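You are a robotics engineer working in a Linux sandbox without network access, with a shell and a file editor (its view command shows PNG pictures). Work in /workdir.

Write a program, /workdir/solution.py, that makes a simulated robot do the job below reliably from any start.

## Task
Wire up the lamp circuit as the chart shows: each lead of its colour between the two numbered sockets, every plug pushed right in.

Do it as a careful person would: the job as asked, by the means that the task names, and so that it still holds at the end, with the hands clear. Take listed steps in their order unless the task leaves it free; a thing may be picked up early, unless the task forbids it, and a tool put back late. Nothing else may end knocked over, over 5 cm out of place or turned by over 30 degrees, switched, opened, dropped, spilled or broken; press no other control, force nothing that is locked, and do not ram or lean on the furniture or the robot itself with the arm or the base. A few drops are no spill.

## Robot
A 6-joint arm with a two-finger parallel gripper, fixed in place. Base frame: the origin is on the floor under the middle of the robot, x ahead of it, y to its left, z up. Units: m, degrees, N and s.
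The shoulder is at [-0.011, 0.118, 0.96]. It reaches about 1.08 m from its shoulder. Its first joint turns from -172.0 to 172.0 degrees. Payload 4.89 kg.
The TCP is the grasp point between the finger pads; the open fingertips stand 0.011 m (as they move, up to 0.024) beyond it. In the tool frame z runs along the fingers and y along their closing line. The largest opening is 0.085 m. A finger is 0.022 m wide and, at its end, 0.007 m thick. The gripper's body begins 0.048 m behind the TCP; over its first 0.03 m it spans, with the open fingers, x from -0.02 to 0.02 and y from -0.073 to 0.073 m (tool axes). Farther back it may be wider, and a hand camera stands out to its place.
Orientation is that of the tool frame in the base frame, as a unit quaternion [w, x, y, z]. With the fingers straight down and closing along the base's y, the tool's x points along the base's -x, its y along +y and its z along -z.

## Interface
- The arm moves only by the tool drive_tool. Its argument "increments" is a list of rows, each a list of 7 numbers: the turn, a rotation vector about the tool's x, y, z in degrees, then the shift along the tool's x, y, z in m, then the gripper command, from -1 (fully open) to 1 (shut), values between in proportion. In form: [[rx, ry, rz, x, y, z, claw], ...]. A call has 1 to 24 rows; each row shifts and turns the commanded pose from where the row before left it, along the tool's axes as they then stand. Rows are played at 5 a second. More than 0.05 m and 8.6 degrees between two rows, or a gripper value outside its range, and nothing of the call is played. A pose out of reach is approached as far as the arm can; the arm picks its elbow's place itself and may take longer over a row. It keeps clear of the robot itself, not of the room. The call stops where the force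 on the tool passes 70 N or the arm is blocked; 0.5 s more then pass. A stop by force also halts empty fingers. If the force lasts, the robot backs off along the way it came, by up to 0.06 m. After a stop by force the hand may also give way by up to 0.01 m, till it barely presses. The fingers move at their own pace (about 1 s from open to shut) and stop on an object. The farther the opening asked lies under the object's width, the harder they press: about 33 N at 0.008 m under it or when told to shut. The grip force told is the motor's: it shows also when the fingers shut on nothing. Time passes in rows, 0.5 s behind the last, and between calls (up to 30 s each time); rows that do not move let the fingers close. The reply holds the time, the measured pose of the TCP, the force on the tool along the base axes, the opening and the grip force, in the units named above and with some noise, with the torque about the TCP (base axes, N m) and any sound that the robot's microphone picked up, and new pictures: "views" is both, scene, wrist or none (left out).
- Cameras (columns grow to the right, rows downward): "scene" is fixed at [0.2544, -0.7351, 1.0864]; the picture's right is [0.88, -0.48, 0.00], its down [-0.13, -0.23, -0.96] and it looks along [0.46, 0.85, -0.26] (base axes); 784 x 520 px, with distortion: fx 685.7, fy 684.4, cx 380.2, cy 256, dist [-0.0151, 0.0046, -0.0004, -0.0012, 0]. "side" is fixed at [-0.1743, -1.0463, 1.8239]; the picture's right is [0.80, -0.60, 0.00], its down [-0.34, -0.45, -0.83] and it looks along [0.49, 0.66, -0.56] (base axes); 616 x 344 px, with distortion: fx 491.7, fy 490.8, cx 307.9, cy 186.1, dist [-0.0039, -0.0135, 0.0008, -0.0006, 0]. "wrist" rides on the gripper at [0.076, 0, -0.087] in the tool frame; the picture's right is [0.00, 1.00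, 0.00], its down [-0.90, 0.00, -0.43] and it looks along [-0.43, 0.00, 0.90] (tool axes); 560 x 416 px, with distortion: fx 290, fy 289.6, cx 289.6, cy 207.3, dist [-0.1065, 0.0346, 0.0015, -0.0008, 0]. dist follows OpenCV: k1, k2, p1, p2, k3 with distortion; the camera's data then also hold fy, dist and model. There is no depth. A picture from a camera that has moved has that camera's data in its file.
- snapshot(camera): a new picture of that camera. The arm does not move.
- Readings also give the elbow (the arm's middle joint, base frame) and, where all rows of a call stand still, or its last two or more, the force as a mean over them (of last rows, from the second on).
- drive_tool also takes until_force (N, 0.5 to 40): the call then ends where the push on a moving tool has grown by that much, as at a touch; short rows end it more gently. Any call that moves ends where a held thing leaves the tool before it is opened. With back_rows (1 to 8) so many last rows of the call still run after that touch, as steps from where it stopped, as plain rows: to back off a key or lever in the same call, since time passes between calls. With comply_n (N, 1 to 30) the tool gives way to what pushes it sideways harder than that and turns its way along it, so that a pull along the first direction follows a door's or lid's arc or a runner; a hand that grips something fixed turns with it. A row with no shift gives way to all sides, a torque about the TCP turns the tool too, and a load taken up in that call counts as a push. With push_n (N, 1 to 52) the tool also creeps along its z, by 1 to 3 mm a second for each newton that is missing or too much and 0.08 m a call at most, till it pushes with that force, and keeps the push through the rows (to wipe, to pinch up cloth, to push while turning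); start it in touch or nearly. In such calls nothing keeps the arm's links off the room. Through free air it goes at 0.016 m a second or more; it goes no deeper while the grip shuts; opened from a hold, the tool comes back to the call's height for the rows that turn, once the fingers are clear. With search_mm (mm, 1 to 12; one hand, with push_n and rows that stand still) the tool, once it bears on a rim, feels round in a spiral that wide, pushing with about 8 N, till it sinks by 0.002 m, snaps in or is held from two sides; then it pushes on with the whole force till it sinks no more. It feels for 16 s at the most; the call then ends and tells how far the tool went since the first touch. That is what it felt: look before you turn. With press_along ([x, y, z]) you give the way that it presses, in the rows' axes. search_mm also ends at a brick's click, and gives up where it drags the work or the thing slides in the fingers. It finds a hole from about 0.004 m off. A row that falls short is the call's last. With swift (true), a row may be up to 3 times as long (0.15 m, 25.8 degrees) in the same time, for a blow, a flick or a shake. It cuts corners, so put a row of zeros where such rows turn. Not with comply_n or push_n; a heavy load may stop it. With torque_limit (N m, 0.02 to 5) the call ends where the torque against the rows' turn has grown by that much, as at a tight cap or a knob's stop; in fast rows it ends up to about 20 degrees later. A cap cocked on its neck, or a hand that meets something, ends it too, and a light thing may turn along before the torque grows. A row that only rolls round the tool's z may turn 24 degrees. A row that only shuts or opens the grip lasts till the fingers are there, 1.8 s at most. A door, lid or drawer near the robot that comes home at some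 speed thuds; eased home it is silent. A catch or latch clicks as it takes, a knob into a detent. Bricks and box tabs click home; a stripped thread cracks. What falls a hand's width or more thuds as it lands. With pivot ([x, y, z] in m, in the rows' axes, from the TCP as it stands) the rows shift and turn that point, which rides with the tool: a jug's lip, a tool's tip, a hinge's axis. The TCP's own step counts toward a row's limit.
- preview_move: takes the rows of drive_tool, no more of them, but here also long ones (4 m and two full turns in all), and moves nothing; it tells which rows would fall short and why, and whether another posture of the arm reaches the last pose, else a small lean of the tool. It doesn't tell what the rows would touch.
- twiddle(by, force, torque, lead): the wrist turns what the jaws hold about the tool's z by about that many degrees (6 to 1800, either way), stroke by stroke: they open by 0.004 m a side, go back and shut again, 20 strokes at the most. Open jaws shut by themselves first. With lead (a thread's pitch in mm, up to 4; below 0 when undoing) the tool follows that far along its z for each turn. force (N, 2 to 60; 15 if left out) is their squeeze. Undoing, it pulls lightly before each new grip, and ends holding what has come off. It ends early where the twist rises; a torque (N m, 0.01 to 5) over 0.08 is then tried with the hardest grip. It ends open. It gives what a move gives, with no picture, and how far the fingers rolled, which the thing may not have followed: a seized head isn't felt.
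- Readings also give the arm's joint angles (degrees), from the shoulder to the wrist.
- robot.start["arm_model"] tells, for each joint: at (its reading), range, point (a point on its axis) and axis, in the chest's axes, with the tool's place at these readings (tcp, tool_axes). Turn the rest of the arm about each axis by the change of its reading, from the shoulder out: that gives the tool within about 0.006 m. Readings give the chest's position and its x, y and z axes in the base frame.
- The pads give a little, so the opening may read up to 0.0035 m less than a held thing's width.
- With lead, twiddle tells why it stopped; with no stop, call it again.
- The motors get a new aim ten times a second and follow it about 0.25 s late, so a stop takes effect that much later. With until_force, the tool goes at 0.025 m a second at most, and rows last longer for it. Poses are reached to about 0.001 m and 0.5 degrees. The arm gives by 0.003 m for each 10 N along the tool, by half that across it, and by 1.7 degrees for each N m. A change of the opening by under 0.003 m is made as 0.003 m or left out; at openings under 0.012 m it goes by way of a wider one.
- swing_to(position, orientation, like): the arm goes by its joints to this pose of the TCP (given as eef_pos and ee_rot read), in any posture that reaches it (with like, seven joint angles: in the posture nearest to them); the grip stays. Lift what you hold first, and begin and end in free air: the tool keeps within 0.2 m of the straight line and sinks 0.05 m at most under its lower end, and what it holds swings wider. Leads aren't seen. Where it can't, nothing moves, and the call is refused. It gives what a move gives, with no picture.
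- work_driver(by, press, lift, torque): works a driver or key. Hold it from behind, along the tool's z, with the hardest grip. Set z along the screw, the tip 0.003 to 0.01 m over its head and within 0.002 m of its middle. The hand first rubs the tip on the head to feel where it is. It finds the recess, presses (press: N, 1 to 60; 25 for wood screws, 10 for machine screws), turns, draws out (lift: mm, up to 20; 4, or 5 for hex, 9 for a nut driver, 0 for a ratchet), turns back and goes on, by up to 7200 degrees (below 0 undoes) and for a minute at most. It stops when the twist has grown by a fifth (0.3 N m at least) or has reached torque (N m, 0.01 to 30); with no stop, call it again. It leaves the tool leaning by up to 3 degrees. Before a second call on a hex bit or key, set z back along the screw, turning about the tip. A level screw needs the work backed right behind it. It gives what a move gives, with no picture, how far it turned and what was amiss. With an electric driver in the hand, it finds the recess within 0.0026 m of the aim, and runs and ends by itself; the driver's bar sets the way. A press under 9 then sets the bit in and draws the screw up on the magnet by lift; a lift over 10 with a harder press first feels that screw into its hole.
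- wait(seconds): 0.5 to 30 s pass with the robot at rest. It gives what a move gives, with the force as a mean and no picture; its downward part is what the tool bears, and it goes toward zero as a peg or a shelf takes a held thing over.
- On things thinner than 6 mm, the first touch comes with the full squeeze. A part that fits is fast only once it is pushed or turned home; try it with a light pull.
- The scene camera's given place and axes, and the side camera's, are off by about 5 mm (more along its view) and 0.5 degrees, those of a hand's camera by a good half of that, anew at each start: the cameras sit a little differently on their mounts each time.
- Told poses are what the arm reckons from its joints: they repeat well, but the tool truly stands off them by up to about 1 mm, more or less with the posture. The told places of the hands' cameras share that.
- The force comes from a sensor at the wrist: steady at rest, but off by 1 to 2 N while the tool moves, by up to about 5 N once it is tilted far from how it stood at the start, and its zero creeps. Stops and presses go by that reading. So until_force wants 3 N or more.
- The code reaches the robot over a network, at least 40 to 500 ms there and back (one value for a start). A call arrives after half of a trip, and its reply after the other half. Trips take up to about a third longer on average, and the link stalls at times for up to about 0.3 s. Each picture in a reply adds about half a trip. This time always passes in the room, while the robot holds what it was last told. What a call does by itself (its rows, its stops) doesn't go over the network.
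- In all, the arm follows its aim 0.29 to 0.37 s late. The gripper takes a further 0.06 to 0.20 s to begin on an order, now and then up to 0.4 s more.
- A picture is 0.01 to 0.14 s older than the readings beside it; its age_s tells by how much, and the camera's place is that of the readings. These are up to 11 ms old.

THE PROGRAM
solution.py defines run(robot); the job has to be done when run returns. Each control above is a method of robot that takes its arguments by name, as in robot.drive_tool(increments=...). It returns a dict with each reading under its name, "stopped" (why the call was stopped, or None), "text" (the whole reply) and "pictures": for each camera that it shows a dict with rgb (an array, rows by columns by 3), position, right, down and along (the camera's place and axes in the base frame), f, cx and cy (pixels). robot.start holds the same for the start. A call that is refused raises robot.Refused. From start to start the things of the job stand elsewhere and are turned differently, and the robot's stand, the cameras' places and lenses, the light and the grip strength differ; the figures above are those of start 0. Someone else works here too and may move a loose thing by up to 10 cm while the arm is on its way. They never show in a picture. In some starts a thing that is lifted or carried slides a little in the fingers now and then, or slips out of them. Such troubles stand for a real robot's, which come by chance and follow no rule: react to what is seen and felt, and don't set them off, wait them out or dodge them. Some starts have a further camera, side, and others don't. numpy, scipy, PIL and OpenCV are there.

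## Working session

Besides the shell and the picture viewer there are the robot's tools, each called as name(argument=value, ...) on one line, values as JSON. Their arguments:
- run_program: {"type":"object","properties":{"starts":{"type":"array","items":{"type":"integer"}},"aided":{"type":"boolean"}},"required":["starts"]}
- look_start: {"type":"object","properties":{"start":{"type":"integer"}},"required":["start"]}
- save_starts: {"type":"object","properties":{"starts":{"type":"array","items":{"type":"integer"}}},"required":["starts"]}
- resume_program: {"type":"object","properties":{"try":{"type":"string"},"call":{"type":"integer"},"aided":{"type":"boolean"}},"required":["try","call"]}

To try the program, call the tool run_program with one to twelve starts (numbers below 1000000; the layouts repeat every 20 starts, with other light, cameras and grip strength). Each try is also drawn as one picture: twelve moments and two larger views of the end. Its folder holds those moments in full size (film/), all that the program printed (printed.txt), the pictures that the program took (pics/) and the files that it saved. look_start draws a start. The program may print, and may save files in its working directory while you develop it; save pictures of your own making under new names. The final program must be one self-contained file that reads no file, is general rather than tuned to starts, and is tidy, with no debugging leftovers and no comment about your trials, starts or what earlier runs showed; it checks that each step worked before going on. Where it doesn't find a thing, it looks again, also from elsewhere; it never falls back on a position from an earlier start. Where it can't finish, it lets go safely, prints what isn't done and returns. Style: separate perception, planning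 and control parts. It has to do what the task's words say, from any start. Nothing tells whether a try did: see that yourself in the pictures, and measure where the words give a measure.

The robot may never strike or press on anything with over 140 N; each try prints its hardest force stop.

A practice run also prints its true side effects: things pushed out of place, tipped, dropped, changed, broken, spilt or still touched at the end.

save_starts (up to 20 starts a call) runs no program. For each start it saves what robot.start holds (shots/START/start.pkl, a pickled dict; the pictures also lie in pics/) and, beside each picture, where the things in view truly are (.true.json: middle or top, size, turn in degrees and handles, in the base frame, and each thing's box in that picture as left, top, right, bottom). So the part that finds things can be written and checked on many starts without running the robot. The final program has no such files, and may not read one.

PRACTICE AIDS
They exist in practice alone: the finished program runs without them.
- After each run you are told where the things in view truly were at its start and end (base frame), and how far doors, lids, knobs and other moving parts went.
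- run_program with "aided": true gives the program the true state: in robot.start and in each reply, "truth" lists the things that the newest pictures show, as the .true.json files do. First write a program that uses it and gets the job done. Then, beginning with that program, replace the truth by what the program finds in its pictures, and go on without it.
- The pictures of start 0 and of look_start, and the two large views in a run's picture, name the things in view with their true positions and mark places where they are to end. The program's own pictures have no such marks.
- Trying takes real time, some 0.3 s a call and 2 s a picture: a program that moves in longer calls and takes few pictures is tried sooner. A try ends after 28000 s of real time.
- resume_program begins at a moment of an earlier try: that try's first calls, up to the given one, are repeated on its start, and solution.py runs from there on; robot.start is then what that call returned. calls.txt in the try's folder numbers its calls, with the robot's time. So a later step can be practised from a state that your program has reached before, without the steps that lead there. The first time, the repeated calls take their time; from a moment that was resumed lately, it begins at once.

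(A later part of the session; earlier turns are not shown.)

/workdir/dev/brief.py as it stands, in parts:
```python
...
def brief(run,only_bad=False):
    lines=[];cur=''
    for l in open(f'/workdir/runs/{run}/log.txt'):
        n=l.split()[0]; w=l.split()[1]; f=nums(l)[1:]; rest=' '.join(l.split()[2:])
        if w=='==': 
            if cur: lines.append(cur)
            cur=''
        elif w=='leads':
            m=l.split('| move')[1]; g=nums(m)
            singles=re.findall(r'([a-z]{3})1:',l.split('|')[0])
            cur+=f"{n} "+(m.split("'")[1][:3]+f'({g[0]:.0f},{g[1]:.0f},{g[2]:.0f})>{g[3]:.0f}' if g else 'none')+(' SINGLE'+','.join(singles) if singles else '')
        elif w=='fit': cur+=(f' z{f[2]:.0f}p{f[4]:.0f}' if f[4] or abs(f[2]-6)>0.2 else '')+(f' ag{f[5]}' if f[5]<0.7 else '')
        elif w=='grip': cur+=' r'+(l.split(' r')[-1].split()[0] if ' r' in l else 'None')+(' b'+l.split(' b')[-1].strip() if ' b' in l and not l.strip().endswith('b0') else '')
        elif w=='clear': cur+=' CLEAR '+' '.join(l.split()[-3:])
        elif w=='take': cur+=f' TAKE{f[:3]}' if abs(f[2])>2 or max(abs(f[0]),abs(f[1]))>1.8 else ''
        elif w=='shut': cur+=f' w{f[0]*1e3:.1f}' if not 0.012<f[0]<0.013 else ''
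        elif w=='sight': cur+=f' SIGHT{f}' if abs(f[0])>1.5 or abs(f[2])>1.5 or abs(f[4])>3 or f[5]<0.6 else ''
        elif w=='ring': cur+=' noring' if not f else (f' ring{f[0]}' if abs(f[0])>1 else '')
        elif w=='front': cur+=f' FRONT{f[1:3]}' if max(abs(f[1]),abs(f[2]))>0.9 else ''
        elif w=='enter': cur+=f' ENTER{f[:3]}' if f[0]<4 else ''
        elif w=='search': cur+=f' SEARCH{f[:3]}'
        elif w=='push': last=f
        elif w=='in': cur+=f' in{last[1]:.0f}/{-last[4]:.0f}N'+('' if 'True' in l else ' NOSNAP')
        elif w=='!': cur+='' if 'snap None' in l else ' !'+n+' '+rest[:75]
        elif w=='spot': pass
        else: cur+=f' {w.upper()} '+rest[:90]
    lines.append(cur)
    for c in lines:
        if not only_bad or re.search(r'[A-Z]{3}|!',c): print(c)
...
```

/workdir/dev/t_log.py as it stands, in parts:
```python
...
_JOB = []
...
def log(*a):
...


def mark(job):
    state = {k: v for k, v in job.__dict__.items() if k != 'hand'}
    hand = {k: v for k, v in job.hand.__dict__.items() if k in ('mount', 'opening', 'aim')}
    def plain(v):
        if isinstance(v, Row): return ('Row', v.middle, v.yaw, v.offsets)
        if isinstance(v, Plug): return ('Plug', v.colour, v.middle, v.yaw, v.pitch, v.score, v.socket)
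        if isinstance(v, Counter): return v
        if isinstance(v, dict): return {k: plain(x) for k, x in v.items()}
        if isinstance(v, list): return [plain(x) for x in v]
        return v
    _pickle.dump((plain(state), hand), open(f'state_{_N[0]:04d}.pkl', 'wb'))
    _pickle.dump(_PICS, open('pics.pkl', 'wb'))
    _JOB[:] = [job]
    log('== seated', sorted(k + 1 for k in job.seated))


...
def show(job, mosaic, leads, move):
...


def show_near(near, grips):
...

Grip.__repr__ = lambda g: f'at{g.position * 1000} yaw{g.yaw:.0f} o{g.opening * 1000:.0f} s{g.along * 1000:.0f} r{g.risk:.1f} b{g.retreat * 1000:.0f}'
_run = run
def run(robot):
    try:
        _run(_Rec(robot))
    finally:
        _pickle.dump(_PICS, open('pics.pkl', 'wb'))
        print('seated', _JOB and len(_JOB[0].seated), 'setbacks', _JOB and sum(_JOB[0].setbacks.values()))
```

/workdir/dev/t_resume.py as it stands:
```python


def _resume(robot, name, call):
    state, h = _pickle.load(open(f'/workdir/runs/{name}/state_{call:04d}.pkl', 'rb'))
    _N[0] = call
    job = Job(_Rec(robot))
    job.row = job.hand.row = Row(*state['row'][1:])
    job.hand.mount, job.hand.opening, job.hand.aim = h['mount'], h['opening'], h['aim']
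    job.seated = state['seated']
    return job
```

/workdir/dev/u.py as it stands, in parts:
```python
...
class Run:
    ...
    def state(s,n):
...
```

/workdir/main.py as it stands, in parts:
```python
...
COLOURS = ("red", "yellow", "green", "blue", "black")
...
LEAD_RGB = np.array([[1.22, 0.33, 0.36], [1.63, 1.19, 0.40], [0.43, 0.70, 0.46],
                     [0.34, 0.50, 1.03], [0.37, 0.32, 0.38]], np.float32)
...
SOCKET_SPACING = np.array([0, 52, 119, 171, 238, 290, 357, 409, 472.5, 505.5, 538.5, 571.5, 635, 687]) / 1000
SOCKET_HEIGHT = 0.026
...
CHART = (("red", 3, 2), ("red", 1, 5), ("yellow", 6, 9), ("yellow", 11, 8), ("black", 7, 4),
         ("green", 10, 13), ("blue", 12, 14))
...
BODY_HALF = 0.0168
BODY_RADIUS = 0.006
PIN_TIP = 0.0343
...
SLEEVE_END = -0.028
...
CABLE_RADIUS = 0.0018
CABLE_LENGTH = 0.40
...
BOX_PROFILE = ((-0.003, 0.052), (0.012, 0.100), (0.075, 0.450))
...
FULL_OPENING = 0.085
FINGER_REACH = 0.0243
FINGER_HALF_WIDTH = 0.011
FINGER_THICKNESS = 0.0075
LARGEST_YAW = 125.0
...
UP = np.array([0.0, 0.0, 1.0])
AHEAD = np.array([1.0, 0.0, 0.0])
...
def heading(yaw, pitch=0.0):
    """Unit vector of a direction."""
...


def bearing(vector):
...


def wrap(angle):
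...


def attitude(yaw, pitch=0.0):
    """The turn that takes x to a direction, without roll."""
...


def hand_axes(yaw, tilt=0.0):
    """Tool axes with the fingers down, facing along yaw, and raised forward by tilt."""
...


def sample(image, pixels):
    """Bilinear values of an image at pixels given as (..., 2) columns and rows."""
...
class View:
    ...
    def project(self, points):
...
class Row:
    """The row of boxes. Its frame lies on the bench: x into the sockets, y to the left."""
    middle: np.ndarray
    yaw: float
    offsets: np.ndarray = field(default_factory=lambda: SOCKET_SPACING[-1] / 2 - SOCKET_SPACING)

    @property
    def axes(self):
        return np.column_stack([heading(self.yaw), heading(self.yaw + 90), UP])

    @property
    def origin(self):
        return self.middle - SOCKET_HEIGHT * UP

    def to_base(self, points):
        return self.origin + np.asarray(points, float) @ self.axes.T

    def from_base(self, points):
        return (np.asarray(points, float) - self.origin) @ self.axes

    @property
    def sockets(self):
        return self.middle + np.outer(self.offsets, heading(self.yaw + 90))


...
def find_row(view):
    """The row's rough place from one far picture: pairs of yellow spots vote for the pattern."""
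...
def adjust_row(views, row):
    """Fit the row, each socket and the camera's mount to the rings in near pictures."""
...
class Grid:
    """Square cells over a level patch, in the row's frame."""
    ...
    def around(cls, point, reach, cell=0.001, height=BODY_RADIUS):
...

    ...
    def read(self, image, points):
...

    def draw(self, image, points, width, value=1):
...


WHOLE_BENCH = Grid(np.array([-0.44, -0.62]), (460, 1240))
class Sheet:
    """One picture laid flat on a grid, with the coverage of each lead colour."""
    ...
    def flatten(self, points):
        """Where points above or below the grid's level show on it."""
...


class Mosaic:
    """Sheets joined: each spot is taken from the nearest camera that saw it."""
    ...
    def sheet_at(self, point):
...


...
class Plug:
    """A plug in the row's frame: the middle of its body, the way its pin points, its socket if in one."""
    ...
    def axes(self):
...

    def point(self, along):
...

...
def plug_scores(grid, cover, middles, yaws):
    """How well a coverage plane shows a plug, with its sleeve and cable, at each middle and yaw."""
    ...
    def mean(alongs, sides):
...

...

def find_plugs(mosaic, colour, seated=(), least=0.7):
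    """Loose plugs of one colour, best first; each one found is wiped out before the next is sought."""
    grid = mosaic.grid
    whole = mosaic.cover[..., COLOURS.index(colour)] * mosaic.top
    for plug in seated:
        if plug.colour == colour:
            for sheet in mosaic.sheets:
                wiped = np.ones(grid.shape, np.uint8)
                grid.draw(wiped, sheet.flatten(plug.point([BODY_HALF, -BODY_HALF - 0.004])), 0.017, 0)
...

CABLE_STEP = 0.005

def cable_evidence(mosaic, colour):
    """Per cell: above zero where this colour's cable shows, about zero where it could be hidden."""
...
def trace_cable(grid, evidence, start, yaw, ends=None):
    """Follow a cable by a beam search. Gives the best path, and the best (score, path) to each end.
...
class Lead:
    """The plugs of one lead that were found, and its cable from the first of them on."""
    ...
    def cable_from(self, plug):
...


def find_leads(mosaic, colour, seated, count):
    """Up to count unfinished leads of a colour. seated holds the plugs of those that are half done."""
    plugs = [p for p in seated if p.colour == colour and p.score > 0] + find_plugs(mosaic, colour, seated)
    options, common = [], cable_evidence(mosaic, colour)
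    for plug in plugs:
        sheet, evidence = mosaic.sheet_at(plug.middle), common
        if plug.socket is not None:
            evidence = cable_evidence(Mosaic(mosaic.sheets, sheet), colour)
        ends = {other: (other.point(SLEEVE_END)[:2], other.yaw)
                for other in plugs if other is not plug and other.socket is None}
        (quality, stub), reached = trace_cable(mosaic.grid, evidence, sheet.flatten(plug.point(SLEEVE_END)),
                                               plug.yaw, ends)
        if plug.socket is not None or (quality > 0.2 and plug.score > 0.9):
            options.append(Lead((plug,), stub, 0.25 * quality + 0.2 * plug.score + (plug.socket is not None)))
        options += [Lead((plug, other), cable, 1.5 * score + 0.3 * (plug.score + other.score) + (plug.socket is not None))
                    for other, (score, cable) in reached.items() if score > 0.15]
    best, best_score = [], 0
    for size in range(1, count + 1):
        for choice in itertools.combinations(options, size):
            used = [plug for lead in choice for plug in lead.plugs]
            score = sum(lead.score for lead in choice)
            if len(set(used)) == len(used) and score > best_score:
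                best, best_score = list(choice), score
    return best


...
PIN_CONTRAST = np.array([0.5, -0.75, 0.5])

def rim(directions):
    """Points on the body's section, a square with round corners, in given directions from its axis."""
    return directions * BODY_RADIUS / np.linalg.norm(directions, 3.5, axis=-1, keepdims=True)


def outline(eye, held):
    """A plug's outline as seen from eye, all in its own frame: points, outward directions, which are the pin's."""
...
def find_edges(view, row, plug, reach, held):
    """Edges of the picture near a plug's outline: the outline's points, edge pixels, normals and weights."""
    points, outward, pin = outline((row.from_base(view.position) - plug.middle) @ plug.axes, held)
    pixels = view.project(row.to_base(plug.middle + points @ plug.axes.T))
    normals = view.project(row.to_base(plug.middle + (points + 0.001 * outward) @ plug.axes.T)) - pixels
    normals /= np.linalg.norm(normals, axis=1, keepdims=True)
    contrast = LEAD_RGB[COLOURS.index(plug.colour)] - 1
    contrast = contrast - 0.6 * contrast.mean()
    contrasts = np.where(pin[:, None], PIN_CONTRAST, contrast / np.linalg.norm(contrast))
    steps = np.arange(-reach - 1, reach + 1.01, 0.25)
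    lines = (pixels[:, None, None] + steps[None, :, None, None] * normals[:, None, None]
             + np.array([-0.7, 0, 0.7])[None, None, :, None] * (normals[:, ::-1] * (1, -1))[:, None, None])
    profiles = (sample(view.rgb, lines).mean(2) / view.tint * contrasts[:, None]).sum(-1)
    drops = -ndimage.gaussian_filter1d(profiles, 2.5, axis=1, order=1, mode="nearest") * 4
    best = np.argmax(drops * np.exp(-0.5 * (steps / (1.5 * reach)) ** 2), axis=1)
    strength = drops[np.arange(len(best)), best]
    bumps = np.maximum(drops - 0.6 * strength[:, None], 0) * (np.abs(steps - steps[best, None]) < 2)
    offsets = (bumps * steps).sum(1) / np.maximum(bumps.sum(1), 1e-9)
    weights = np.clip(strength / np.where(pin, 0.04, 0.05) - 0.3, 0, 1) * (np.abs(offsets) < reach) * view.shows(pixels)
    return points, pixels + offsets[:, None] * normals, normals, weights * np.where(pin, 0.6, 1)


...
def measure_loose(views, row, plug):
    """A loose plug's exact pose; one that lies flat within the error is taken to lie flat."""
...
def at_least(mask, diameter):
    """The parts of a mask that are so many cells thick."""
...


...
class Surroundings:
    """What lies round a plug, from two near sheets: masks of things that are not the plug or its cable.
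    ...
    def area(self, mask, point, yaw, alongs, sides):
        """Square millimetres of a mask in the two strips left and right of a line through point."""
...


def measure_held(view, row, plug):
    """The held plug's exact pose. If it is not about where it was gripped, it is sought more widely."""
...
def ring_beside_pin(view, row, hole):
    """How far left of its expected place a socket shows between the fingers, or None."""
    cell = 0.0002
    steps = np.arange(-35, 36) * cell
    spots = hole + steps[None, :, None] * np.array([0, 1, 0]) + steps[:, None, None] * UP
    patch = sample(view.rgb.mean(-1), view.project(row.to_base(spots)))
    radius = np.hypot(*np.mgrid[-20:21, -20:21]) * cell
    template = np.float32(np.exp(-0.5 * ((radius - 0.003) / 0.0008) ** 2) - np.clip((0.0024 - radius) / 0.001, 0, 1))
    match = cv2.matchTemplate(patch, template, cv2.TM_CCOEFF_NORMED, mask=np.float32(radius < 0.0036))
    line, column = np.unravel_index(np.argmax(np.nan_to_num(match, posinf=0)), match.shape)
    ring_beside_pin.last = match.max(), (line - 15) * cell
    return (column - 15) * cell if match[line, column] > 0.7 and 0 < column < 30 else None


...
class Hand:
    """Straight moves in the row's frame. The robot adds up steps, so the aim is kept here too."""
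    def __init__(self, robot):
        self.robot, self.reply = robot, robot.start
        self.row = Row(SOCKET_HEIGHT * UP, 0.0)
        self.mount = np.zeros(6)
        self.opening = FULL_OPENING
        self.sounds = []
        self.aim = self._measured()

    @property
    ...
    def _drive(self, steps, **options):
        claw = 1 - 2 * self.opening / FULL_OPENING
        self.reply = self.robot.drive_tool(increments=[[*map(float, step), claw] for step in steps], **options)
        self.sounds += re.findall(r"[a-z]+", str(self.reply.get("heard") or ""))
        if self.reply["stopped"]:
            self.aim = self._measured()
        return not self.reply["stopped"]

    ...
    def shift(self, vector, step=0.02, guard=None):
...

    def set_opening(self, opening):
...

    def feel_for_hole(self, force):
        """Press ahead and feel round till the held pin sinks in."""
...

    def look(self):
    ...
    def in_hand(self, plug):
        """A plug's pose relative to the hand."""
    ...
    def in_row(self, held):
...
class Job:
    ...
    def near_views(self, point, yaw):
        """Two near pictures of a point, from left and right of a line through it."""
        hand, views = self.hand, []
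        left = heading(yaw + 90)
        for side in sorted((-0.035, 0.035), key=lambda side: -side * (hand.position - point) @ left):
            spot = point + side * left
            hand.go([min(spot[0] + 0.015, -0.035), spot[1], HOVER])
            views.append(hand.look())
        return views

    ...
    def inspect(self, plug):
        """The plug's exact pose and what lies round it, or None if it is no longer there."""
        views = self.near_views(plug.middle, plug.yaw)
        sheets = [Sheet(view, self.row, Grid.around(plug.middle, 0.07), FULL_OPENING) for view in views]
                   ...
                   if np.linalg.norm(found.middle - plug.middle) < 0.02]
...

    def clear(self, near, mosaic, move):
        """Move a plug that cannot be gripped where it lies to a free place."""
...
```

```bash
cd /workdir && python3 - <<'E'
p='/workdir/src/30_leads.py'; s=open(p).read()
a=s.index("def find_plugs("); b=s.index("CABLE_STEP = 0.005")
s=s[:a]+'''def best_plug(grid, planes, colour, middle, yaw, reach):
    """The plug within reach cells of a guess that all the coverage planes show best."""
    middles = middle[:2] + np.mgrid[-reach:reach + 1, -reach:reach + 1].reshape(2, -1).T * grid.cell
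    yaws = yaw + np.arange(-3, 4) * reach
    scores = np.min([plug_scores(grid, plane, middles, yaws) for plane in planes], axis=0)
    k, j = np.unravel_index(np.argmax(scores), scores.shape)
    return Plug(colour, np.r_[middles[k], BODY_RADIUS], float(wrap(yaws[j])), score=float(scores.max()))


def find_plugs(mosaic, colour, seated=(), least=0.7):
    """Loose plugs of one colour, best first. One whose direction is in doubt is given both ways round."""
    grid = mosaic.grid
    whole = mosaic.cover[..., COLOURS.index(colour)] * mosaic.top
    for plug, (index, sheet) in itertools.product(seated, enumerate(mosaic.sheets)):
        if plug.colour == colour:
            wiped = np.ones(grid.shape, np.uint8)
            grid.draw(wiped, sheet.flatten(plug.point([BODY_HALF, -BODY_HALF - 0.004])), 0.017, 0)
            whole *= wiped | (mosaic.source != index)
    unclaimed = whole.copy()
    middles = grid.points[::2, ::2][cv2.blur(whole, (7, 7))[::2, ::2] > 0.6]
    middles = middles[middles[:, 0] < -0.006]
    if not len(middles):
        return []
    yaws = np.arange(-180, 180, 7.5)
    scores = plug_scores(grid, whole, middles, yaws)
    plugs = []
    while len(plugs) < 12 and scores.max() > least - 0.1:
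        k, j = np.unravel_index(np.argmax(scores), scores.shape)
        plug = best_plug(grid, (whole, unclaimed), colour, middles[k], yaws[j], 2)
        twin = best_plug(grid, (whole, unclaimed), colour, plug.middle, plug.yaw + 180, 4)
        if plug.score > least:
            plugs += [plug, twin] if twin.score > plug.score - 0.3 else [plug]
        grid.draw(unclaimed, plug.point([-0.013, 0.013]), 0.013, 0)
        close = np.linalg.norm(middles - plug.middle[:2], axis=1)
        scores[close < 0.008] = -1
        again = (close >= 0.008) & (close < 0.045)
        if again.any():
            scores[again] = np.minimum(scores[again], plug_scores(grid, unclaimed, middles[again], yaws))
    return plugs


'''+s[b:]
a=s.index("def find_leads(")
s=s[:a]+'''def distinct(plugs):
    return all(np.linalg.norm(a.middle - b.middle) > 0.008 for a, b in itertools.combinations(plugs, 2))


def find_leads(mosaic, colour, seated, anchors, count):
    """Up to count unfinished leads of a colour. anchors are the seated plugs of those that are half done."""
    loose = find_plugs(mosaic, colour, seated)
    options, common = [], cable_evidence(mosaic, colour)
    for plug in anchors + loose:
        sheet, anchored = mosaic.sheet_at(plug.middle), plug.socket is not None
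        evidence = cable_evidence(Mosaic(mosaic.sheets, sheet), colour) if anchored else common
        ends = {other: (other.point(SLEEVE_END)[:2], other.yaw) for other in loose if distinct([plug, other])}
        start = sheet.flatten(plug.point(SLEEVE_END))
        (quality, stub), reached = trace_cable(mosaic.grid, evidence, start, plug.yaw, ends)
        options += [Lead((plug, other), cable, 1.5 * score + 0.3 * (plug.score + other.score) + anchored)
                    for other, (score, cable) in reached.items() if score > 0.15]
        if anchored or (quality > 0.2 and plug.score > 0.9):
            options.append(Lead((plug,), stub, 0.25 * quality + 0.2 * plug.score + anchored))
            if count == 1 and anchors and not anchored:
                options.append(Lead((anchors[0], plug), stub[::-1], options[-1].score + 1.3))
    choices = [choice for size in range(count + 1) for choice in itertools.combinations(options, size)
               if distinct([plug for lead in choice for plug in lead.plugs])]
    return list(max(choices, key=lambda choice: sum(lead.score for lead in choice)))
'''
open(p,'w').write(s)

p='/workdir/src/35_fit.py'; s=open(p).read()
s=s.replace('''    ring_beside_pin.last = match.max(), (line - 15) * cell
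''','')
s=s.replace('''def rim(directions):''','''def contrast_of(colour):
    """The mix of channels that best tells a lead's colour from the bench, lit or shaded."""
    difference = LEAD_RGB[COLOURS.index(colour)] - 1
    mix = difference - 0.6 * difference.mean()
    return mix / np.linalg.norm(mix)


def rim(directions):''')
s=s.replace('''    contrast = LEAD_RGB[COLOURS.index(plug.colour)] - 1
    contrast = contrast - 0.6 * contrast.mean()
    contrasts = np.where(pin[:, None], PIN_CONTRAST, contrast / np.linalg.norm(contrast))
''','''    contrasts = np.where(pin[:, None], PIN_CONTRAST, contrast_of(plug.colour))
''')
s+='''

def measure_gap(view, row, plug):
    """How far a plug stands out of its socket, by the rear edge of its body; None if no plug shows there."""
    points, outward, _ = outline(row.from_base(view.position) - plug.middle, held=False)
    gaps = np.arange(-0.002, 0.018, 0.0002)
    mix = contrast_of(plug.colour)
    mix = mix / (mix @ (LEAD_RGB[COLOURS.index(plug.colour)] - 1))
    spots = plug.middle + points - gaps[:, None, None] * AHEAD
    inside, outside = (sample(view.rgb, view.project(row.to_base(spots + depth * outward))) / view.tint @ mix
                       for depth in (-0.001, 0.001))
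    rear = (inside - outside)[:, outward[:, 0] < -0.9].mean(1)
    sides = (inside - outside)[:, np.abs(points[:, 0]) < 0.015].mean(1)
    best = int(np.argmax(rear))
    log('gap', plug.socket + 1, round(gaps[best] * 1000, 1), round(rear[best], 2), round(sides[best], 2))
    return float(gaps[best]) if rear[best] > 0.15 and sides[best] > 0.08 else None
'''
open(p,'w').write(s)
E
cat > src/50_plan.py <<'E'


# ======================================================================== planning: what to do next


@dataclass(frozen=True)
class Wire:
    """One line of the chart. Sockets are counted from 0."""
    colour: str
    sockets: tuple

    def other(self, socket):
        return sum(self.sockets) - socket

    def loop(self, offsets):
        """Points along the U that the finished lead will roughly form in front of its sockets."""
        first, second = offsets[list(self.sockets)]
        angles = np.linspace(0, np.pi, 81)
        across = np.sign(np.cos(angles)) * np.abs(np.cos(angles)) ** 1.4
        depth = 0.545 * CABLE_LENGTH - 0.19 * abs(first - second)
        return np.c_[-0.04 - depth * np.sin(angles), (first + second) / 2 + across * (first - second) / 2]


WIRES = tuple(Wire(colour, (first - 1, second - 1)) for colour, first, second in CHART)


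@dataclass
class Move:
    """A loose plug, the lead that it belongs to, and the socket it is to go into."""
    lead: Lead
    wire: Wire
    plug: Plug
    socket: int

    @property
    def partner(self):
        return next((plug for plug in self.lead.plugs if plug is not self.plug), None)


def match_leads(leads, wires, offsets):
    """Pairs of a loose lead and the wire it will become: the shortest ways within each colour."""
    pairs = []
    for colour in COLOURS:
        own = [lead for lead in leads if lead.plugs[0].colour == colour]
        wanted = [wire for wire in wires if wire.colour == colour]
        count = min(len(own), len(wanted))
        options = [list(zip(some, order)) for some in itertools.combinations(own, count)
                   for order in itertools.permutations(wanted, count)]
        pairs += min(options, key=lambda option: sum(
            (lead.plugs[0].middle[1] - offsets[k]) ** 2 for lead, wire in option for k in wire.sockets))
    return pairs


def overshadowed(plug, loop):
    """From 0 to 1, how much a loop would hinder gripping a plug; most where it hangs above the bench."""
    distances = np.linalg.norm(plug.point([-0.02, -0.005, 0.01])[:, None, :2] - loop, axis=-1).min(0)
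    return float(np.max(np.clip((0.030 - distances) / 0.012, 0, 1) * np.interp(loop[:, 0], (-0.19, -0.13), (0.4, 1))))


def order_leads(pairs, offsets):
    """The order in which finished loops come to lie on as few waiting leads as possible.

    A covered lead counts the more, the farther it has to travel.
    """
    harm = np.zeros((len(pairs), len(pairs)))
    for (i, (_, done)), (j, (lead, wire)) in itertools.permutations(enumerate(pairs), 2):
        low, high = sorted(offsets[list(done.sockets)])
        sides = np.array([plug.middle[1] for plug in lead.plugs])
        covered = np.clip(np.minimum(sides - low, high - sides) / 0.04 + 1, 0, 1).mean()
        travel = np.abs(offsets[list(wire.sockets)] - sides.mean()).max()
        harm[i, j] = (0.5 * covered * (1 + (travel / 0.15) ** 2)
                      + sum(overshadowed(plug, done.loop(offsets)) for plug in lead.plugs))
    order = min(itertools.permutations(range(len(pairs))), key=lambda p: np.triu(harm[np.ix_(p, p)]).sum())
    return [pairs[k] for k in order]


def first_moves(lead, wire, offsets):
    """Moves that begin a lead, best first: left plug to left socket, and away from its partner."""
    if len(lead.plugs) == 1:
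        plug = lead.plugs[0]
        return [Move(lead, wire, plug, min(wire.sockets, key=lambda k: abs(offsets[k] - plug.middle[1])))]
    loop = np.vstack([lead.plugs[0].middle[:2], lead.cable, lead.plugs[1].middle[:2]])
    turning = np.sum(loop[:, 0] * np.roll(loop[:, 1], -1) - loop[:, 1] * np.roll(loop[:, 0], -1))
    left, right = lead.plugs if turning > 0 else lead.plugs[::-1]
    left_socket, right_socket = sorted(wire.sockets)
    moves = [(offsets[left_socket] - right.middle[1], Move(lead, wire, left, left_socket)),
             (left.middle[1] - offsets[right_socket], Move(lead, wire, right, right_socket))]
    return [move for _, move in sorted(moves, key=lambda entry: max(entry[0] - 0.09, 4 * (0.09 - entry[0])))]


def plan_moves(leads, seated, offsets, setbacks):
    """All possible moves, the next one first: half-done leads, then new ones; after setbacks a move waits."""
    moves = []
    for lead in leads:
        anchor = lead.plugs[0].socket
        if anchor is not None and len(lead.plugs) == 2:
            wire = next(wire for wire in WIRES if anchor in wire.sockets)
            moves.append(Move(lead, wire, lead.plugs[1], wire.other(anchor)))
    loose = [lead for lead in leads if lead.plugs[0].socket is None]
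    untouched = [wire for wire in WIRES if not any(k in seated for k in wire.sockets)]
    for lead, wire in order_leads(match_leads(loose, untouched, offsets), offsets):
        moves += first_moves(lead, wire, offsets)
    return sorted(moves, key=lambda move: setbacks[move.socket] // 4)


def in_the_way(moves, offsets):
    """The waiting moves whose plugs the first move's loop would come to hinder, worst first."""
    first = moves[0]
    if first.lead.plugs[0].socket is not None:
        return []
    rated = [(overshadowed(move.plug, first.wire.loop(offsets)), move) for move in moves if move.lead is not first.lead]
    return [move for share, move in sorted(rated, key=lambda entry: -entry[0]) if share > 0.5]


def loops_before(moves, move, offsets):
    """The loops that will be laid before a move's lead has its turn."""
    earlier = itertools.takewhile(lambda other: other.lead is not move.lead, moves)
    return [wire.loop(offsets) for wire in {other.wire for other in earlier}]


def free_spot(mosaic, move, wanted, loops=(), neighbours=None):
    """A place near wanted for the middle of a loose plug, with room for the fingers round it.

    loops are still to be laid. With neighbours, the plug has to leave its place, and not toward those.
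    """
    grid, plug, partner = mosaic.grid, move.plug, move.partner
    taken = np.uint8((mosaic.cover.sum(-1) > 0.4) | ~mosaic.top)
    grid.draw(taken, plug.point([BODY_HALF, SLEEVE_END]), 0.020, 0)
    if partner is not None:
        grid.draw(taken, move.lead.cable_from(plug)[:20], 0.008, 0)
    weight = np.float32(taken) + 2 * at_least(taken, 8)
    for loop in loops:
        grid.draw(weight, loop, 0.008, 1.0)
    clutter = cv2.blur(weight, (44, 50)) + 0.4 * cv2.blur(weight, (70, 90))
    spots = grid.points[::5, ::5].reshape(-1, 2)
    anchored = partner is not None and partner.socket is not None
    spots = spots[(spots[:, 0] > (-0.25 if anchored else -0.22)) & (spots[:, 0] < -0.11) & (np.abs(spots[:, 1]) < 0.38)]
    costs = grid.read(clutter, spots) + 1.2 * np.linalg.norm(spots - wanted[:2], axis=1)
    if anchored:
        costs += np.linalg.norm(spots - partner.point(SLEEVE_END)[:2], axis=1) > 0.7 * CABLE_LENGTH
    if neighbours is not None:
        ways = spots - plug.middle[:2]
        costs += np.linalg.norm(ways, axis=1) < 0.03
        for other in neighbours:
            toward = (other.middle - plug.middle)[:2]
            share = np.clip(ways @ toward / (ways * ways + 1e-9).sum(1), 0, 1)
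            closest = np.linalg.norm(share[:, None] * ways - toward, axis=1)
            costs += 0.3 * (closest < min(np.linalg.norm(toward), 0.025) - 0.001)
            if np.linalg.norm(toward) < 0.028:
                costs += 0.3 * (np.abs((ways - toward) @ heading(plug.yaw + 90)[:2]) < 0.055)
    return spots[np.argmin(costs)]


# ======================================================================== planning: grips


def clears_boxes(position, axes, opening):
    """Whether the hand keeps off the boxes and the chart at this pose in the row's frame."""
    half = opening / 2
    slices = [(0, 0.011, half + 0.008, FINGER_REACH), (0, 0.012, half + 0.016, 0.010), (0, 0.019, half + 0.036, -0.015),
              (0, 0.020, 0.068, -0.048), (0, 0.042, 0.065, -0.080), (0.076, 0.030, 0.030, -0.070)]
    corners = np.array([(x + a * dx, b * dy, z) for x, dx, dy, z in slices for a in (1, -1) for b in (1, -1)])
    points = position + corners @ axes.T
    return not any(((points[:, 0] > depth) & (points[:, 2] < height)).any() for depth, height in BOX_PROFILE)


@dataclass
class Grip:
    """A way to take hold from above. along is the place on the plug or, far behind, on its cable.

    way is where the lead points there; slide is how far to move it that way before it is lifted.
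    """
    position: np.ndarray
    yaw: float
    way: float
    opening: float
    along: float
    risk: float = 0.0
    slide: float = 0.0

    @property
    def on_body(self):
        return abs(self.along) < 0.021


def slide_free(near, along):
    """How far to slide a plug gripped here, so that it lifts no cable with it; and the risk that is left."""
    plug = near.plug
    crossings = np.array([t for t in np.arange(-0.040, PIN_TIP, 0.004)
                          if near.area(near.tall | near.fixed, plug.point(t), plug.yaw, (0, 0.004), (0, 0.008)) > 4])
    ahead, behind = crossings[crossings >= along], crossings[crossings < along]
    if len(ahead):
        return ahead.min() - PIN_TIP - 0.012, 0.8 * (len(behind) > 0)
    if len(behind) and along > SLEEVE_END:
        advance = behind.max() + 0.06
        return (advance, 0.2) if plug.point(PIN_TIP + advance)[0] < -0.045 else (0.0, 0.8)
    return 0.0, 0.0


def rate_grip(near, point, yaw, opening, along, flipped=False):
    """The grip at this point of a plug or its cable, with its risk; None where the hand cannot go."""
    length = (-FINGER_HALF_WIDTH - 0.0015, FINGER_HALF_WIDTH + 0.002)
    outer = opening / 2 + FINGER_THICKNESS + 0.0015
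    flat = near.area(near.any, point, yaw, length, (0, outer))
    slide, risk = slide_free(near, along)
    risk += (near.area(near.tall, point, yaw, length, (0, outer)) / 8
             + near.area(near.thick, point, yaw, length, (0, outer + 0.005)) / 8
             + near.area(near.fixed, point, yaw, length, (0, outer + 0.010)))
    if abs(along) < 0.021:
        tips = max(point[2] - 0.0043, 0.004 if flat > 4 else 0)
        risk += 0.3 * (flat > 4) + flat / 600
    else:
        tips = 0.0
        risk += flat / 12 + near.area(near.any, point, yaw, (-0.017, 0.017), (0, outer + 0.004)) / 150
    hand_yaw = wrap(yaw + 180 * flipped)
    position = np.r_[point[:2], tips + FINGER_REACH]
    if abs(hand_yaw) > LARGEST_YAW or not clears_boxes(position, hand_axes(hand_yaw), opening):
        return None
    return Grip(position, hand_yaw, yaw, opening, along, risk, slide)


def grip_for_socket(near):
    """The best grip from which the plug can go straight into a socket, or None."""
    plug = near.plug
    grips = [rate_grip(near, plug.point(along), plug.yaw, opening, along)
             for along in np.arange(-0.013, 0.0021, 0.003) for opening in (0.021, 0.016)]
    return min((grip for grip in grips if grip and -25 < plug.pitch < 10), default=None,
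               key=lambda grip: grip.risk + 25 * abs(grip.along + 0.005) + 0.1 * (grip.opening < 0.02))


def grip_for_clearing(near, tried):
    """The best grip anywhere on a plug, its pin or the first stretch of its cable, away from tried places."""
    plug, cable = near.plug, near.cable
    places = [(plug.point(along), plug.yaw, 0.017, along) for along in np.arange(-0.020, 0.0201, 0.004)]
    places += [(plug.point(along), plug.yaw, 0.013, along) for along in (0.031, -0.031, -0.035)]
    places += [(cable[k - 2:k + 3].mean(0), bearing(cable[k - 2] - cable[k + 2]), 0.013, SLEEVE_END - k * CABLE_STEP)
               for k in range(2, len(cable) - 2) if near.cable_shows[k - 2:k + 3].all()]
    grips = [rate_grip(near, *place, flipped) for place in places for flipped in (False, True)]
    return min((grip for grip in grips if grip), default=None, key=lambda grip: (
        grip.risk + 8 * abs(grip.along) + abs(grip.yaw) / 400
        + sum(np.linalg.norm(grip.position[:2] - spot[:2]) < 0.012 for spot in tried)))


def grip_for_seated(plug):
    """The grip on a plug that stands in its socket."""
    along = -0.005
    return Grip(plug.point(along) + (FINGER_REACH - 0.0043) * UP, 0.0, 0.0, 0.021, along)
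E
python3 - <<'E'
p='/workdir/src/60_hand.py'; s=open(p).read()
s=s.replace('''        self.sounds = []
''','''        self.sounds = []
        self.snagged = False
''')
s=s.replace('''        self.sounds += re.findall(r"[a-z]+", str(self.reply.get("heard") or ""))
''','''        self.sounds += re.findall(r"[a-z]+", str(self.reply.get("heard") or ""))
''')
s=s.replace('''    @property
    def force(self):''','''    @property
    def yaw(self):
        return bearing(self.turn[:, 0])

    @property
    def force(self):''')
open(p,'w').write(s)
E
cat > src/65_skills.py <<'E'


# ======================================================================== control: handling plugs

CARRY = 0.055
HOVER = 0.085
CLEAR_OF_LEADS = 0.31
LANE = -0.10
SNAG_FORCE = 6


def holds_plug(hand):
    return 0.0095 < hand.width < 0.014


def let_go(hand):
    """Open a little and rise out of the leads' reach. A cable that has caught on a finger is eased off."""
    hand.set_opening(min(max(hand.width + 0.008, 0.013), FULL_OPENING))
    for ahead, side, turn in ((0.06, 0.0, 0), (0.03, 0.05, 30), (0.0, -0.10, -60), (-0.04, 0.05, 30)):
        if hand.shift((CLEAR_OF_LEADS - hand.position[2]) * UP, guard=SNAG_FORCE):
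            return
        hand.snagged = True
        log('caught', hand.position * 1000, hand.force)
        x, y, z = hand.position
        if z < HOVER:
            hand.shift(np.array([-0.012, side / 5, -0.003]), guard=2 * SNAG_FORCE)
        else:
            hand.opening = 0.013 if hand.opening > 0.04 else FULL_OPENING
            hand.go([min(x + ahead, -0.07), y + side, max(z - 0.03, HOVER)],
                    np.clip(hand.yaw + turn, -60, 60), guard=2 * SNAG_FORCE)
    hand.shift((CLEAR_OF_LEADS - hand.position[2]) * UP, step=0.003, guard=35)


def take(hand, grip):
    """Lower the fingers round a plug or cable and shut them. False if they are stopped or hold the wrong thing."""
    hand.opening = grip.opening
    above = np.r_[grip.position[:2], max(0.065, grip.position[2] + 0.02)]
    if hand.go(above + 0.025 * UP, grip.yaw) and hand.go(above, grip.yaw, step=0.015):
        hand.go(grip.position + 0.016 * UP + above - hand.position, grip.yaw, guard=4)
        touch = 0.0 if grip.on_body else 0.003
        hand.shift(grip.position - touch * UP - hand.position, step=0.003, guard=4)
        log('take', (hand.position - grip.position) * 1000, hand.force)
        if hand.position[2] < grip.position[2] + 0.003:
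            hand.set_opening(0.0)
            log('shut', hand.width, hand.force)
            if holds_plug(hand) if grip.on_body else 0.0006 < hand.width < 0.009:
                return True
    let_go(hand)
    return False


def slide_out(hand, grip):
    """Slide what is held along the bench, out from under anything that lies across it."""
    way = heading(grip.way) * grip.slide
    way *= min(1, max(hand.position[0] + 0.31, 0) / max(-way[0], 1e-6))
    return not grip.slide or (hand.shift(0.0015 * UP) and hand.shift(way, guard=SNAG_FORCE))


def follow(hand, path, yaw=0.0):
    """Carry something through points; False where it snags or is lost."""
    arrived = all(hand.go(point, yaw, step=0.01, guard=SNAG_FORCE) for point in path)
    hand.snagged |= not arrived
    return arrived


def lift(hand, grip):
    return follow(hand, [np.r_[hand.position[:2], CARRY]], grip.yaw)


def set_down(hand, backward=np.zeros(3)):
    """Lower what is held to the bench and leave it there."""
    for _ in range(3):
        goal = np.r_[(hand.position + backward)[:2], FINGER_REACH + 0.002]
        if hand.shift(goal - hand.position, step=0.004, guard=4) or hand.position[2] < CARRY:
            break
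    let_go(hand)


def lay_down(hand, grip, held, spot, yaw):
    """Put the held plug's middle on a spot, last drawing it backward so that it trails straight."""
    hand_yaw = float(np.clip(grip.yaw + wrap(yaw - held.yaw - grip.yaw), -LARGEST_YAW, LARGEST_YAW))
    place = np.r_[spot - (attitude(hand_yaw) @ held.middle)[:2], CARRY]
    place[0] = np.clip(place[0], -0.32, -0.08)
    ahead = (0.015 if grip.along < SLEEVE_END else 0.0) * heading(hand_yaw + held.yaw)
    follow(hand, [place + ahead], hand_yaw)
    set_down(hand, -ahead)


def carry_path(start, socket_side):
    """A low way to a socket: the lead stays flat on the bench and so keeps its shape."""
    return [np.array([min(start[0], LANE), start[1], CARRY]), np.array([LANE, socket_side, CARRY])]


def haul_path(start, socket_side, landing):
    """A way high enough for the whole lead to hang free, which then lays its other plug on landing."""
    high = CABLE_LENGTH + 0.08
    return [np.array([-0.13, start[1], high]), np.array([landing[0] + 0.07, landing[1], high]),
            np.array([landing[0] - 0.06, landing[1], high / 2]), np.array([LANE - 0.04, socket_side, 0.10]),
            np.array([LANE, socket_side, CARRY])]


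class Insertion:
    """Puts the held plug into a socket. The pin's tip is steered by the measured pose of the hand.

    bias is where sockets are felt to be, against where they are seen; it is improved in place.
    """

    def __init__(self, hand, held, socket, bias):
        self.hand, self.held, self.bias = hand, held, bias
        self.hole = np.array([0.0, hand.row.offsets[socket], SOCKET_HEIGHT])
        self.trim = np.zeros(3)

    @property
    def tip(self):
        return self.hand.in_row(self.held).point(PIN_TIP) - self.hole

    def pose(self, depth):
        yaw, tilt = -self.held.yaw, -self.held.pitch
        return self.hole + depth * AHEAD + self.trim - attitude(yaw, tilt) @ self.held.point(PIN_TIP), yaw, tilt

    def go(self, depth, **options):
        return self.hand.go(*self.pose(depth), **options)

    def sight(self):
        """See how the plug lies in the fingers and where the socket is beside its pin."""
        hand = self.hand
        if not self.go(-0.035, step=0.01, guard=SNAG_FORCE) and np.abs(self.tip + 0.035 * AHEAD).max() > 0.005:
            return False
        view = hand.look()
        plug, agreement = measure_held(view, hand.row, hand.in_row(self.held))
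        log('sight', (hand.in_hand(plug).middle - self.held.middle) * 1000, round(hand.in_hand(plug).yaw, 1), round(hand.in_hand(plug).pitch - self.held.pitch, 1), round(agreement, 2))
        if agreement > 0.45:
            self.held = hand.in_hand(plug)
        ring = ring_beside_pin(view, hand.row, self.hole)
        log('ring', ring and round(ring * 1000, 1))
        self.hole[1] += ring or 0.0
        position, yaw, tilt = self.pose(PIN_TIP - BODY_HALF)
        return holds_plug(hand) and abs(tilt) < 30 and clears_boxes(position, hand_axes(yaw, tilt), hand.width)

    def enter(self):
        """Bring the pin into the hole, by feel if it meets the rim."""
        for depth in (-0.010, -0.006, -0.003):
            self.go(depth, step=0.004, guard=SNAG_FORCE)
            self.trim[1:] -= 0.8 * (self.tip - self.bias)[1:]
        log('front', self.tip * 1000, self.trim * 1000)
        self.go(0.008, step=0.002, guard=8)
        log('enter', self.tip * 1000, self.hand.force)
        if self.tip[0] < 0.004 and holds_plug(self.hand):
            before = self.tip[0]
            self.hand.feel_for_hole(12)
            log('search', self.tip * 1000, self.hand.force)
            if self.tip[0] < max(before + 0.002, 0.003) or np.abs(self.tip[1:]).max() > 0.008:
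                return False
            self.bias[1:] += 0.5 * (np.clip(self.tip, -0.001, 0.001) - self.bias)[1:]
        return holds_plug(self.hand)

    def press_home(self):
        """Push till the plug snaps in, and a little more. The fingers stay off the box."""
        hand = self.hand
        hand.sounds.clear()
        self.trim[1:] = self.tip[1:]
        for depth in PIN_TIP - BODY_HALF + 0.002 * np.arange(12):
            snapped = "snap" in hand.sounds
            moved = self.go(depth, step=0.003)
            log('push', depth, self.tip * 1000, hand.force, hand.sounds)
            if snapped or not moved or hand.force[0] < -45 or hand.position[0] > -FINGER_HALF_WIDTH - 0.003:
                break
        hand.shift(0.00018 * min(hand.force[0], 0) * AHEAD, step=0.003)
        return "snap" in hand.sounds
E
cat > src/70_job.py <<'E'


# ======================================================================== control: looking


class Scout:
    """Takes the hand camera to where something can be seen, and measures it."""

    FAR_POSES = (([0.48, 0.05, 1.05], 0, 40), ([0.42, 0.0, 1.15], 0, 35), ([0.45, 0.2, 1.08], -20, 40),
                 ([0.45, -0.15, 1.08], 20, 40), ([0.55, 0.05, 1.1], 0, 30))
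    # Beside the row's middle, yaw, tilt, back from the sockets, up from the bench.
    RING_POSES = ((0.24, -25, 35, 0.10, 0.12), (0.22, 30, 5, 0.08, 0.12), (0.0, 0, 50, 0.11, 0.13),
                  (-0.22, -30, 5, 0.08, 0.12), (-0.24, 25, 35, 0.10, 0.12))

    def __init__(self, hand):
        self.hand = hand

    def survey(self):
        """Find the row of sockets and calibrate the camera on it. True if that worked."""
        hand, base = self.hand, self.hand.row
        for pose in self.FAR_POSES:
            hand.row = base
            hand.go(*pose)
            rough = find_row(hand.look())
            if rough is None:
                continue
            hand.row, views = rough, []
            for side, yaw, tilt, back, up in self.RING_POSES:
                hand.go(np.array([0, side, up]) - back * heading(yaw), yaw, tilt)
                views.append(hand.look())
            fit = adjust_row(views, rough)
            if fit:
                hand.row, hand.mount = fit
                return True
        return False

    def overview(self, misses):
        """The whole bench. After misses it is seen from nearer and from other places."""
        hand, sheets = self.hand, []
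        hand.opening = FULL_OPENING
        back, up, sides = -0.235, CLEAR_OF_LEADS, (-0.3, 0.0, 0.3)
        if misses:
            back, up = (-0.19, -0.15, -0.23)[misses % 3], 0.26
            sides = np.linspace(-0.34, 0.34, 5) + 0.04 * (-1) ** misses
        for side in sorted(sides, key=lambda side: -side * hand.position[1]):
            hand.go([back, side, up])
            sheets.append(Sheet(hand.look(), hand.row, WHOLE_BENCH, FULL_OPENING))
        return Mosaic(sheets)

    def near_views(self, point, yaw):
        """Two near pictures of a point, from left and right of a line through it."""
        hand, views = self.hand, []
        left = heading(yaw + 90)
        for side in sorted((-0.035, 0.035), key=lambda side: -side * (hand.position - point) @ left):
            spot = point + side * left
            hand.go([min(spot[0] + 0.015, -0.035), spot[1], HOVER])
            views.append(hand.look())
        return views

    def surroundings(self, views, plug, middle, seated):
        grid = Grid.around(middle, 0.12, height=CABLE_RADIUS)
        return Surroundings([Sheet(view, self.hand.row, grid, FULL_OPENING) for view in views], plug, seated)

    def inspect(self, plug, seated):
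        """The plug's exact pose and what lies round it, or None if it is no longer there."""
        row, views = self.hand.row, self.near_views(plug.middle, plug.yaw)
        sheets = [Sheet(view, row, Grid.around(plug.middle, 0.07), FULL_OPENING) for view in views]
        guesses = [found for sheet in sheets for found in find_plugs(Mosaic([sheet]), plug.colour, seated)
                   if np.linalg.norm(found.middle - plug.middle) < 0.02]

        def merit(fit):
            distance = np.linalg.norm((fit[0].middle - plug.middle)[:2])
            return fit[1] - 20 * max(distance - 0.008, 0) - 0.1 * (abs(wrap(fit[0].yaw - plug.yaw)) > 90)

        exact, agreement = max((measure_loose(views, row, guess) for guess in guesses + [plug]), key=merit)
        log('fit', exact.middle * 1000, round(exact.yaw, 1), round(exact.pitch, 1), round(agreement, 2))
        return self.surroundings(views, exact, exact.middle, seated) if agreement > 0.35 else None

    def inspect_cable(self, near, seated):
        """What lies round the stretch of cable behind an inspected plug."""
        middle = np.r_[near.cable[10], 0]
        views = self.near_views(middle, bearing(near.cable[6] - near.cable[14]))
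        return self.surroundings(views, near.plug, middle, seated)

    def gaps(self, plugs):
        """How far each plug stands out of its socket, by socket; None where it is missing."""
        hand, gaps = self.hand, {}
        hand.opening = FULL_OPENING
        plugs = sorted(plugs, key=lambda plug: -plug.middle[1] * hand.position[1])
        while plugs:
            group = [plug for plug in plugs if abs(plug.middle[1] - plugs[0].middle[1]) < 0.125]
            plugs = plugs[len(group):]
            hand.go([-0.03, (group[0].middle[1] + group[-1].middle[1]) / 2, 0.095], 0, 10)
            view = hand.look()
            gaps.update({plug.socket: measure_gap(view, hand.row, plug) for plug in group})
        return gaps


# ======================================================================== job

LARGEST_GAP = 0.0016
MOST_ROUNDS = 70


class Job:
    """Rounds of looking at the bench and moving one plug, till every plug is seen to be home."""

    def __init__(self, robot):
        self.hand = Hand(robot)
        self.scout = Scout(self.hand)
        self.seated = {}
        self.home = set()
        self.setbacks = Counter()
        self.ways_made = Counter()
        self.tried = []
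        self.bias = np.array([0.0, 0.0, 0.0003])

    @property
    def seated_plugs(self):
        return [Plug.seated(colour, self.hand.row, socket) for socket, colour in self.seated.items()]

    def find_leads(self, mosaic):
        leads, seated = [], self.seated_plugs
        for colour in COLOURS:
            wires = [wire for wire in WIRES if wire.colour == colour and not set(wire.sockets) <= set(self.seated)]
            anchors = [plug for plug in seated if any(plug.socket in wire.sockets for wire in wires)]
            if wires:
                leads += find_leads(mosaic, colour, seated, anchors, len(wires))
        return leads

    def shift_plug(self, near, grip, mosaic, moves, move):
        """Move a loose plug to where it can be gripped, now or when its turn comes."""
        hand, plug, offsets = self.hand, near.plug, self.hand.row.offsets
        log('clear', grip)
        self.tried.append(grip.position)
        if not take(hand, grip):
            return
        held = hand.in_hand(plug)
        if not slide_out(hand, grip) or grip.slide > 0 or not lift(hand, grip):
            set_down(hand)
            return
        wanted = plug.middle + grip.slide * heading(grip.way)
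        wanted[1] += np.clip(offsets[move.socket] - wanted[1], -0.02, 0.02)
        neighbours = [other.plug for other in moves if other.plug is not move.plug]
        spot = free_spot(mosaic, move, wanted, loops_before(moves, move, offsets), neighbours)
        log('spot', spot * 1000)
        lay_down(hand, grip, held, spot, np.clip(plug.yaw, -25, 25))

    def make_way(self, mosaic, moves):
        """Move aside a plug that the next loop would cover. True if anything was touched."""
        wire = moves[0].wire
        for move in in_the_way(moves, self.hand.row.offsets):
            if self.ways_made[wire] >= 3:
                break
            self.ways_made[wire] += 1
            log('aside', move.plug.colour, move.plug.middle[:2] * 1000)
            near = self.scout.inspect(move.plug, self.seated_plugs)
            grip = near and grip_for_clearing(near, [])
            if grip and grip.on_body and grip.risk < 1:
                show_near(near, [None, grip])
                self.shift_plug(near, grip, mosaic, moves, move)
                return True
        return False

    def uncover(self, near, mosaic, moves):
        """Move the next plug, which cannot be gripped for its socket where it lies."""
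        grip = grip_for_clearing(near, self.tried)
        if grip is None or grip.risk > 0.5:
            far = self.scout.inspect_cable(near, self.seated_plugs)
            grip = min(filter(None, (grip, grip_for_clearing(far, self.tried))), key=lambda g: g.risk, default=None)
            show_near(far, [None, grip])
        if grip:
            self.shift_plug(near, grip, mosaic, moves, moves[0])

    def path_to_socket(self, mosaic, move):
        offsets, partner = self.hand.row.offsets, move.partner
        side = offsets[move.socket]
        if partner is None or partner.socket is not None or abs(partner.middle[1] - side) < 0.75 * CABLE_LENGTH:
            return carry_path(self.hand.position, side)
        landing = free_spot(mosaic, move, np.array([-0.13, offsets[move.wire.other(move.socket)]]))
        log('haul', landing * 1000)
        return haul_path(self.hand.position, side, landing)

    def plug_in(self, plug, grip, mosaic, move):
        """Take a plug to its socket. If it does not go in, it is laid down again."""
        hand = self.hand
        if not take(hand, grip):
            return False
        held = hand.in_hand(plug)
        insertion = Insertion(hand, replace(held, middle=held.middle * (1, 0, 1), yaw=0.0), move.socket, self.bias)
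        if (slide_out(hand, grip) and lift(hand, grip) and follow(hand, self.path_to_socket(mosaic, move))
                and insertion.sight() and insertion.enter()):
            self.seated[move.socket] = plug.colour
            hand.snagged |= not insertion.press_home()
            log('in', "snap" in hand.sounds)
            let_go(hand)
            return True
        log('failed', hand.position * 1000, hand.width, hand.force, hand.reply['stopped'])
        if not holds_plug(hand):
            let_go(hand)
            return False
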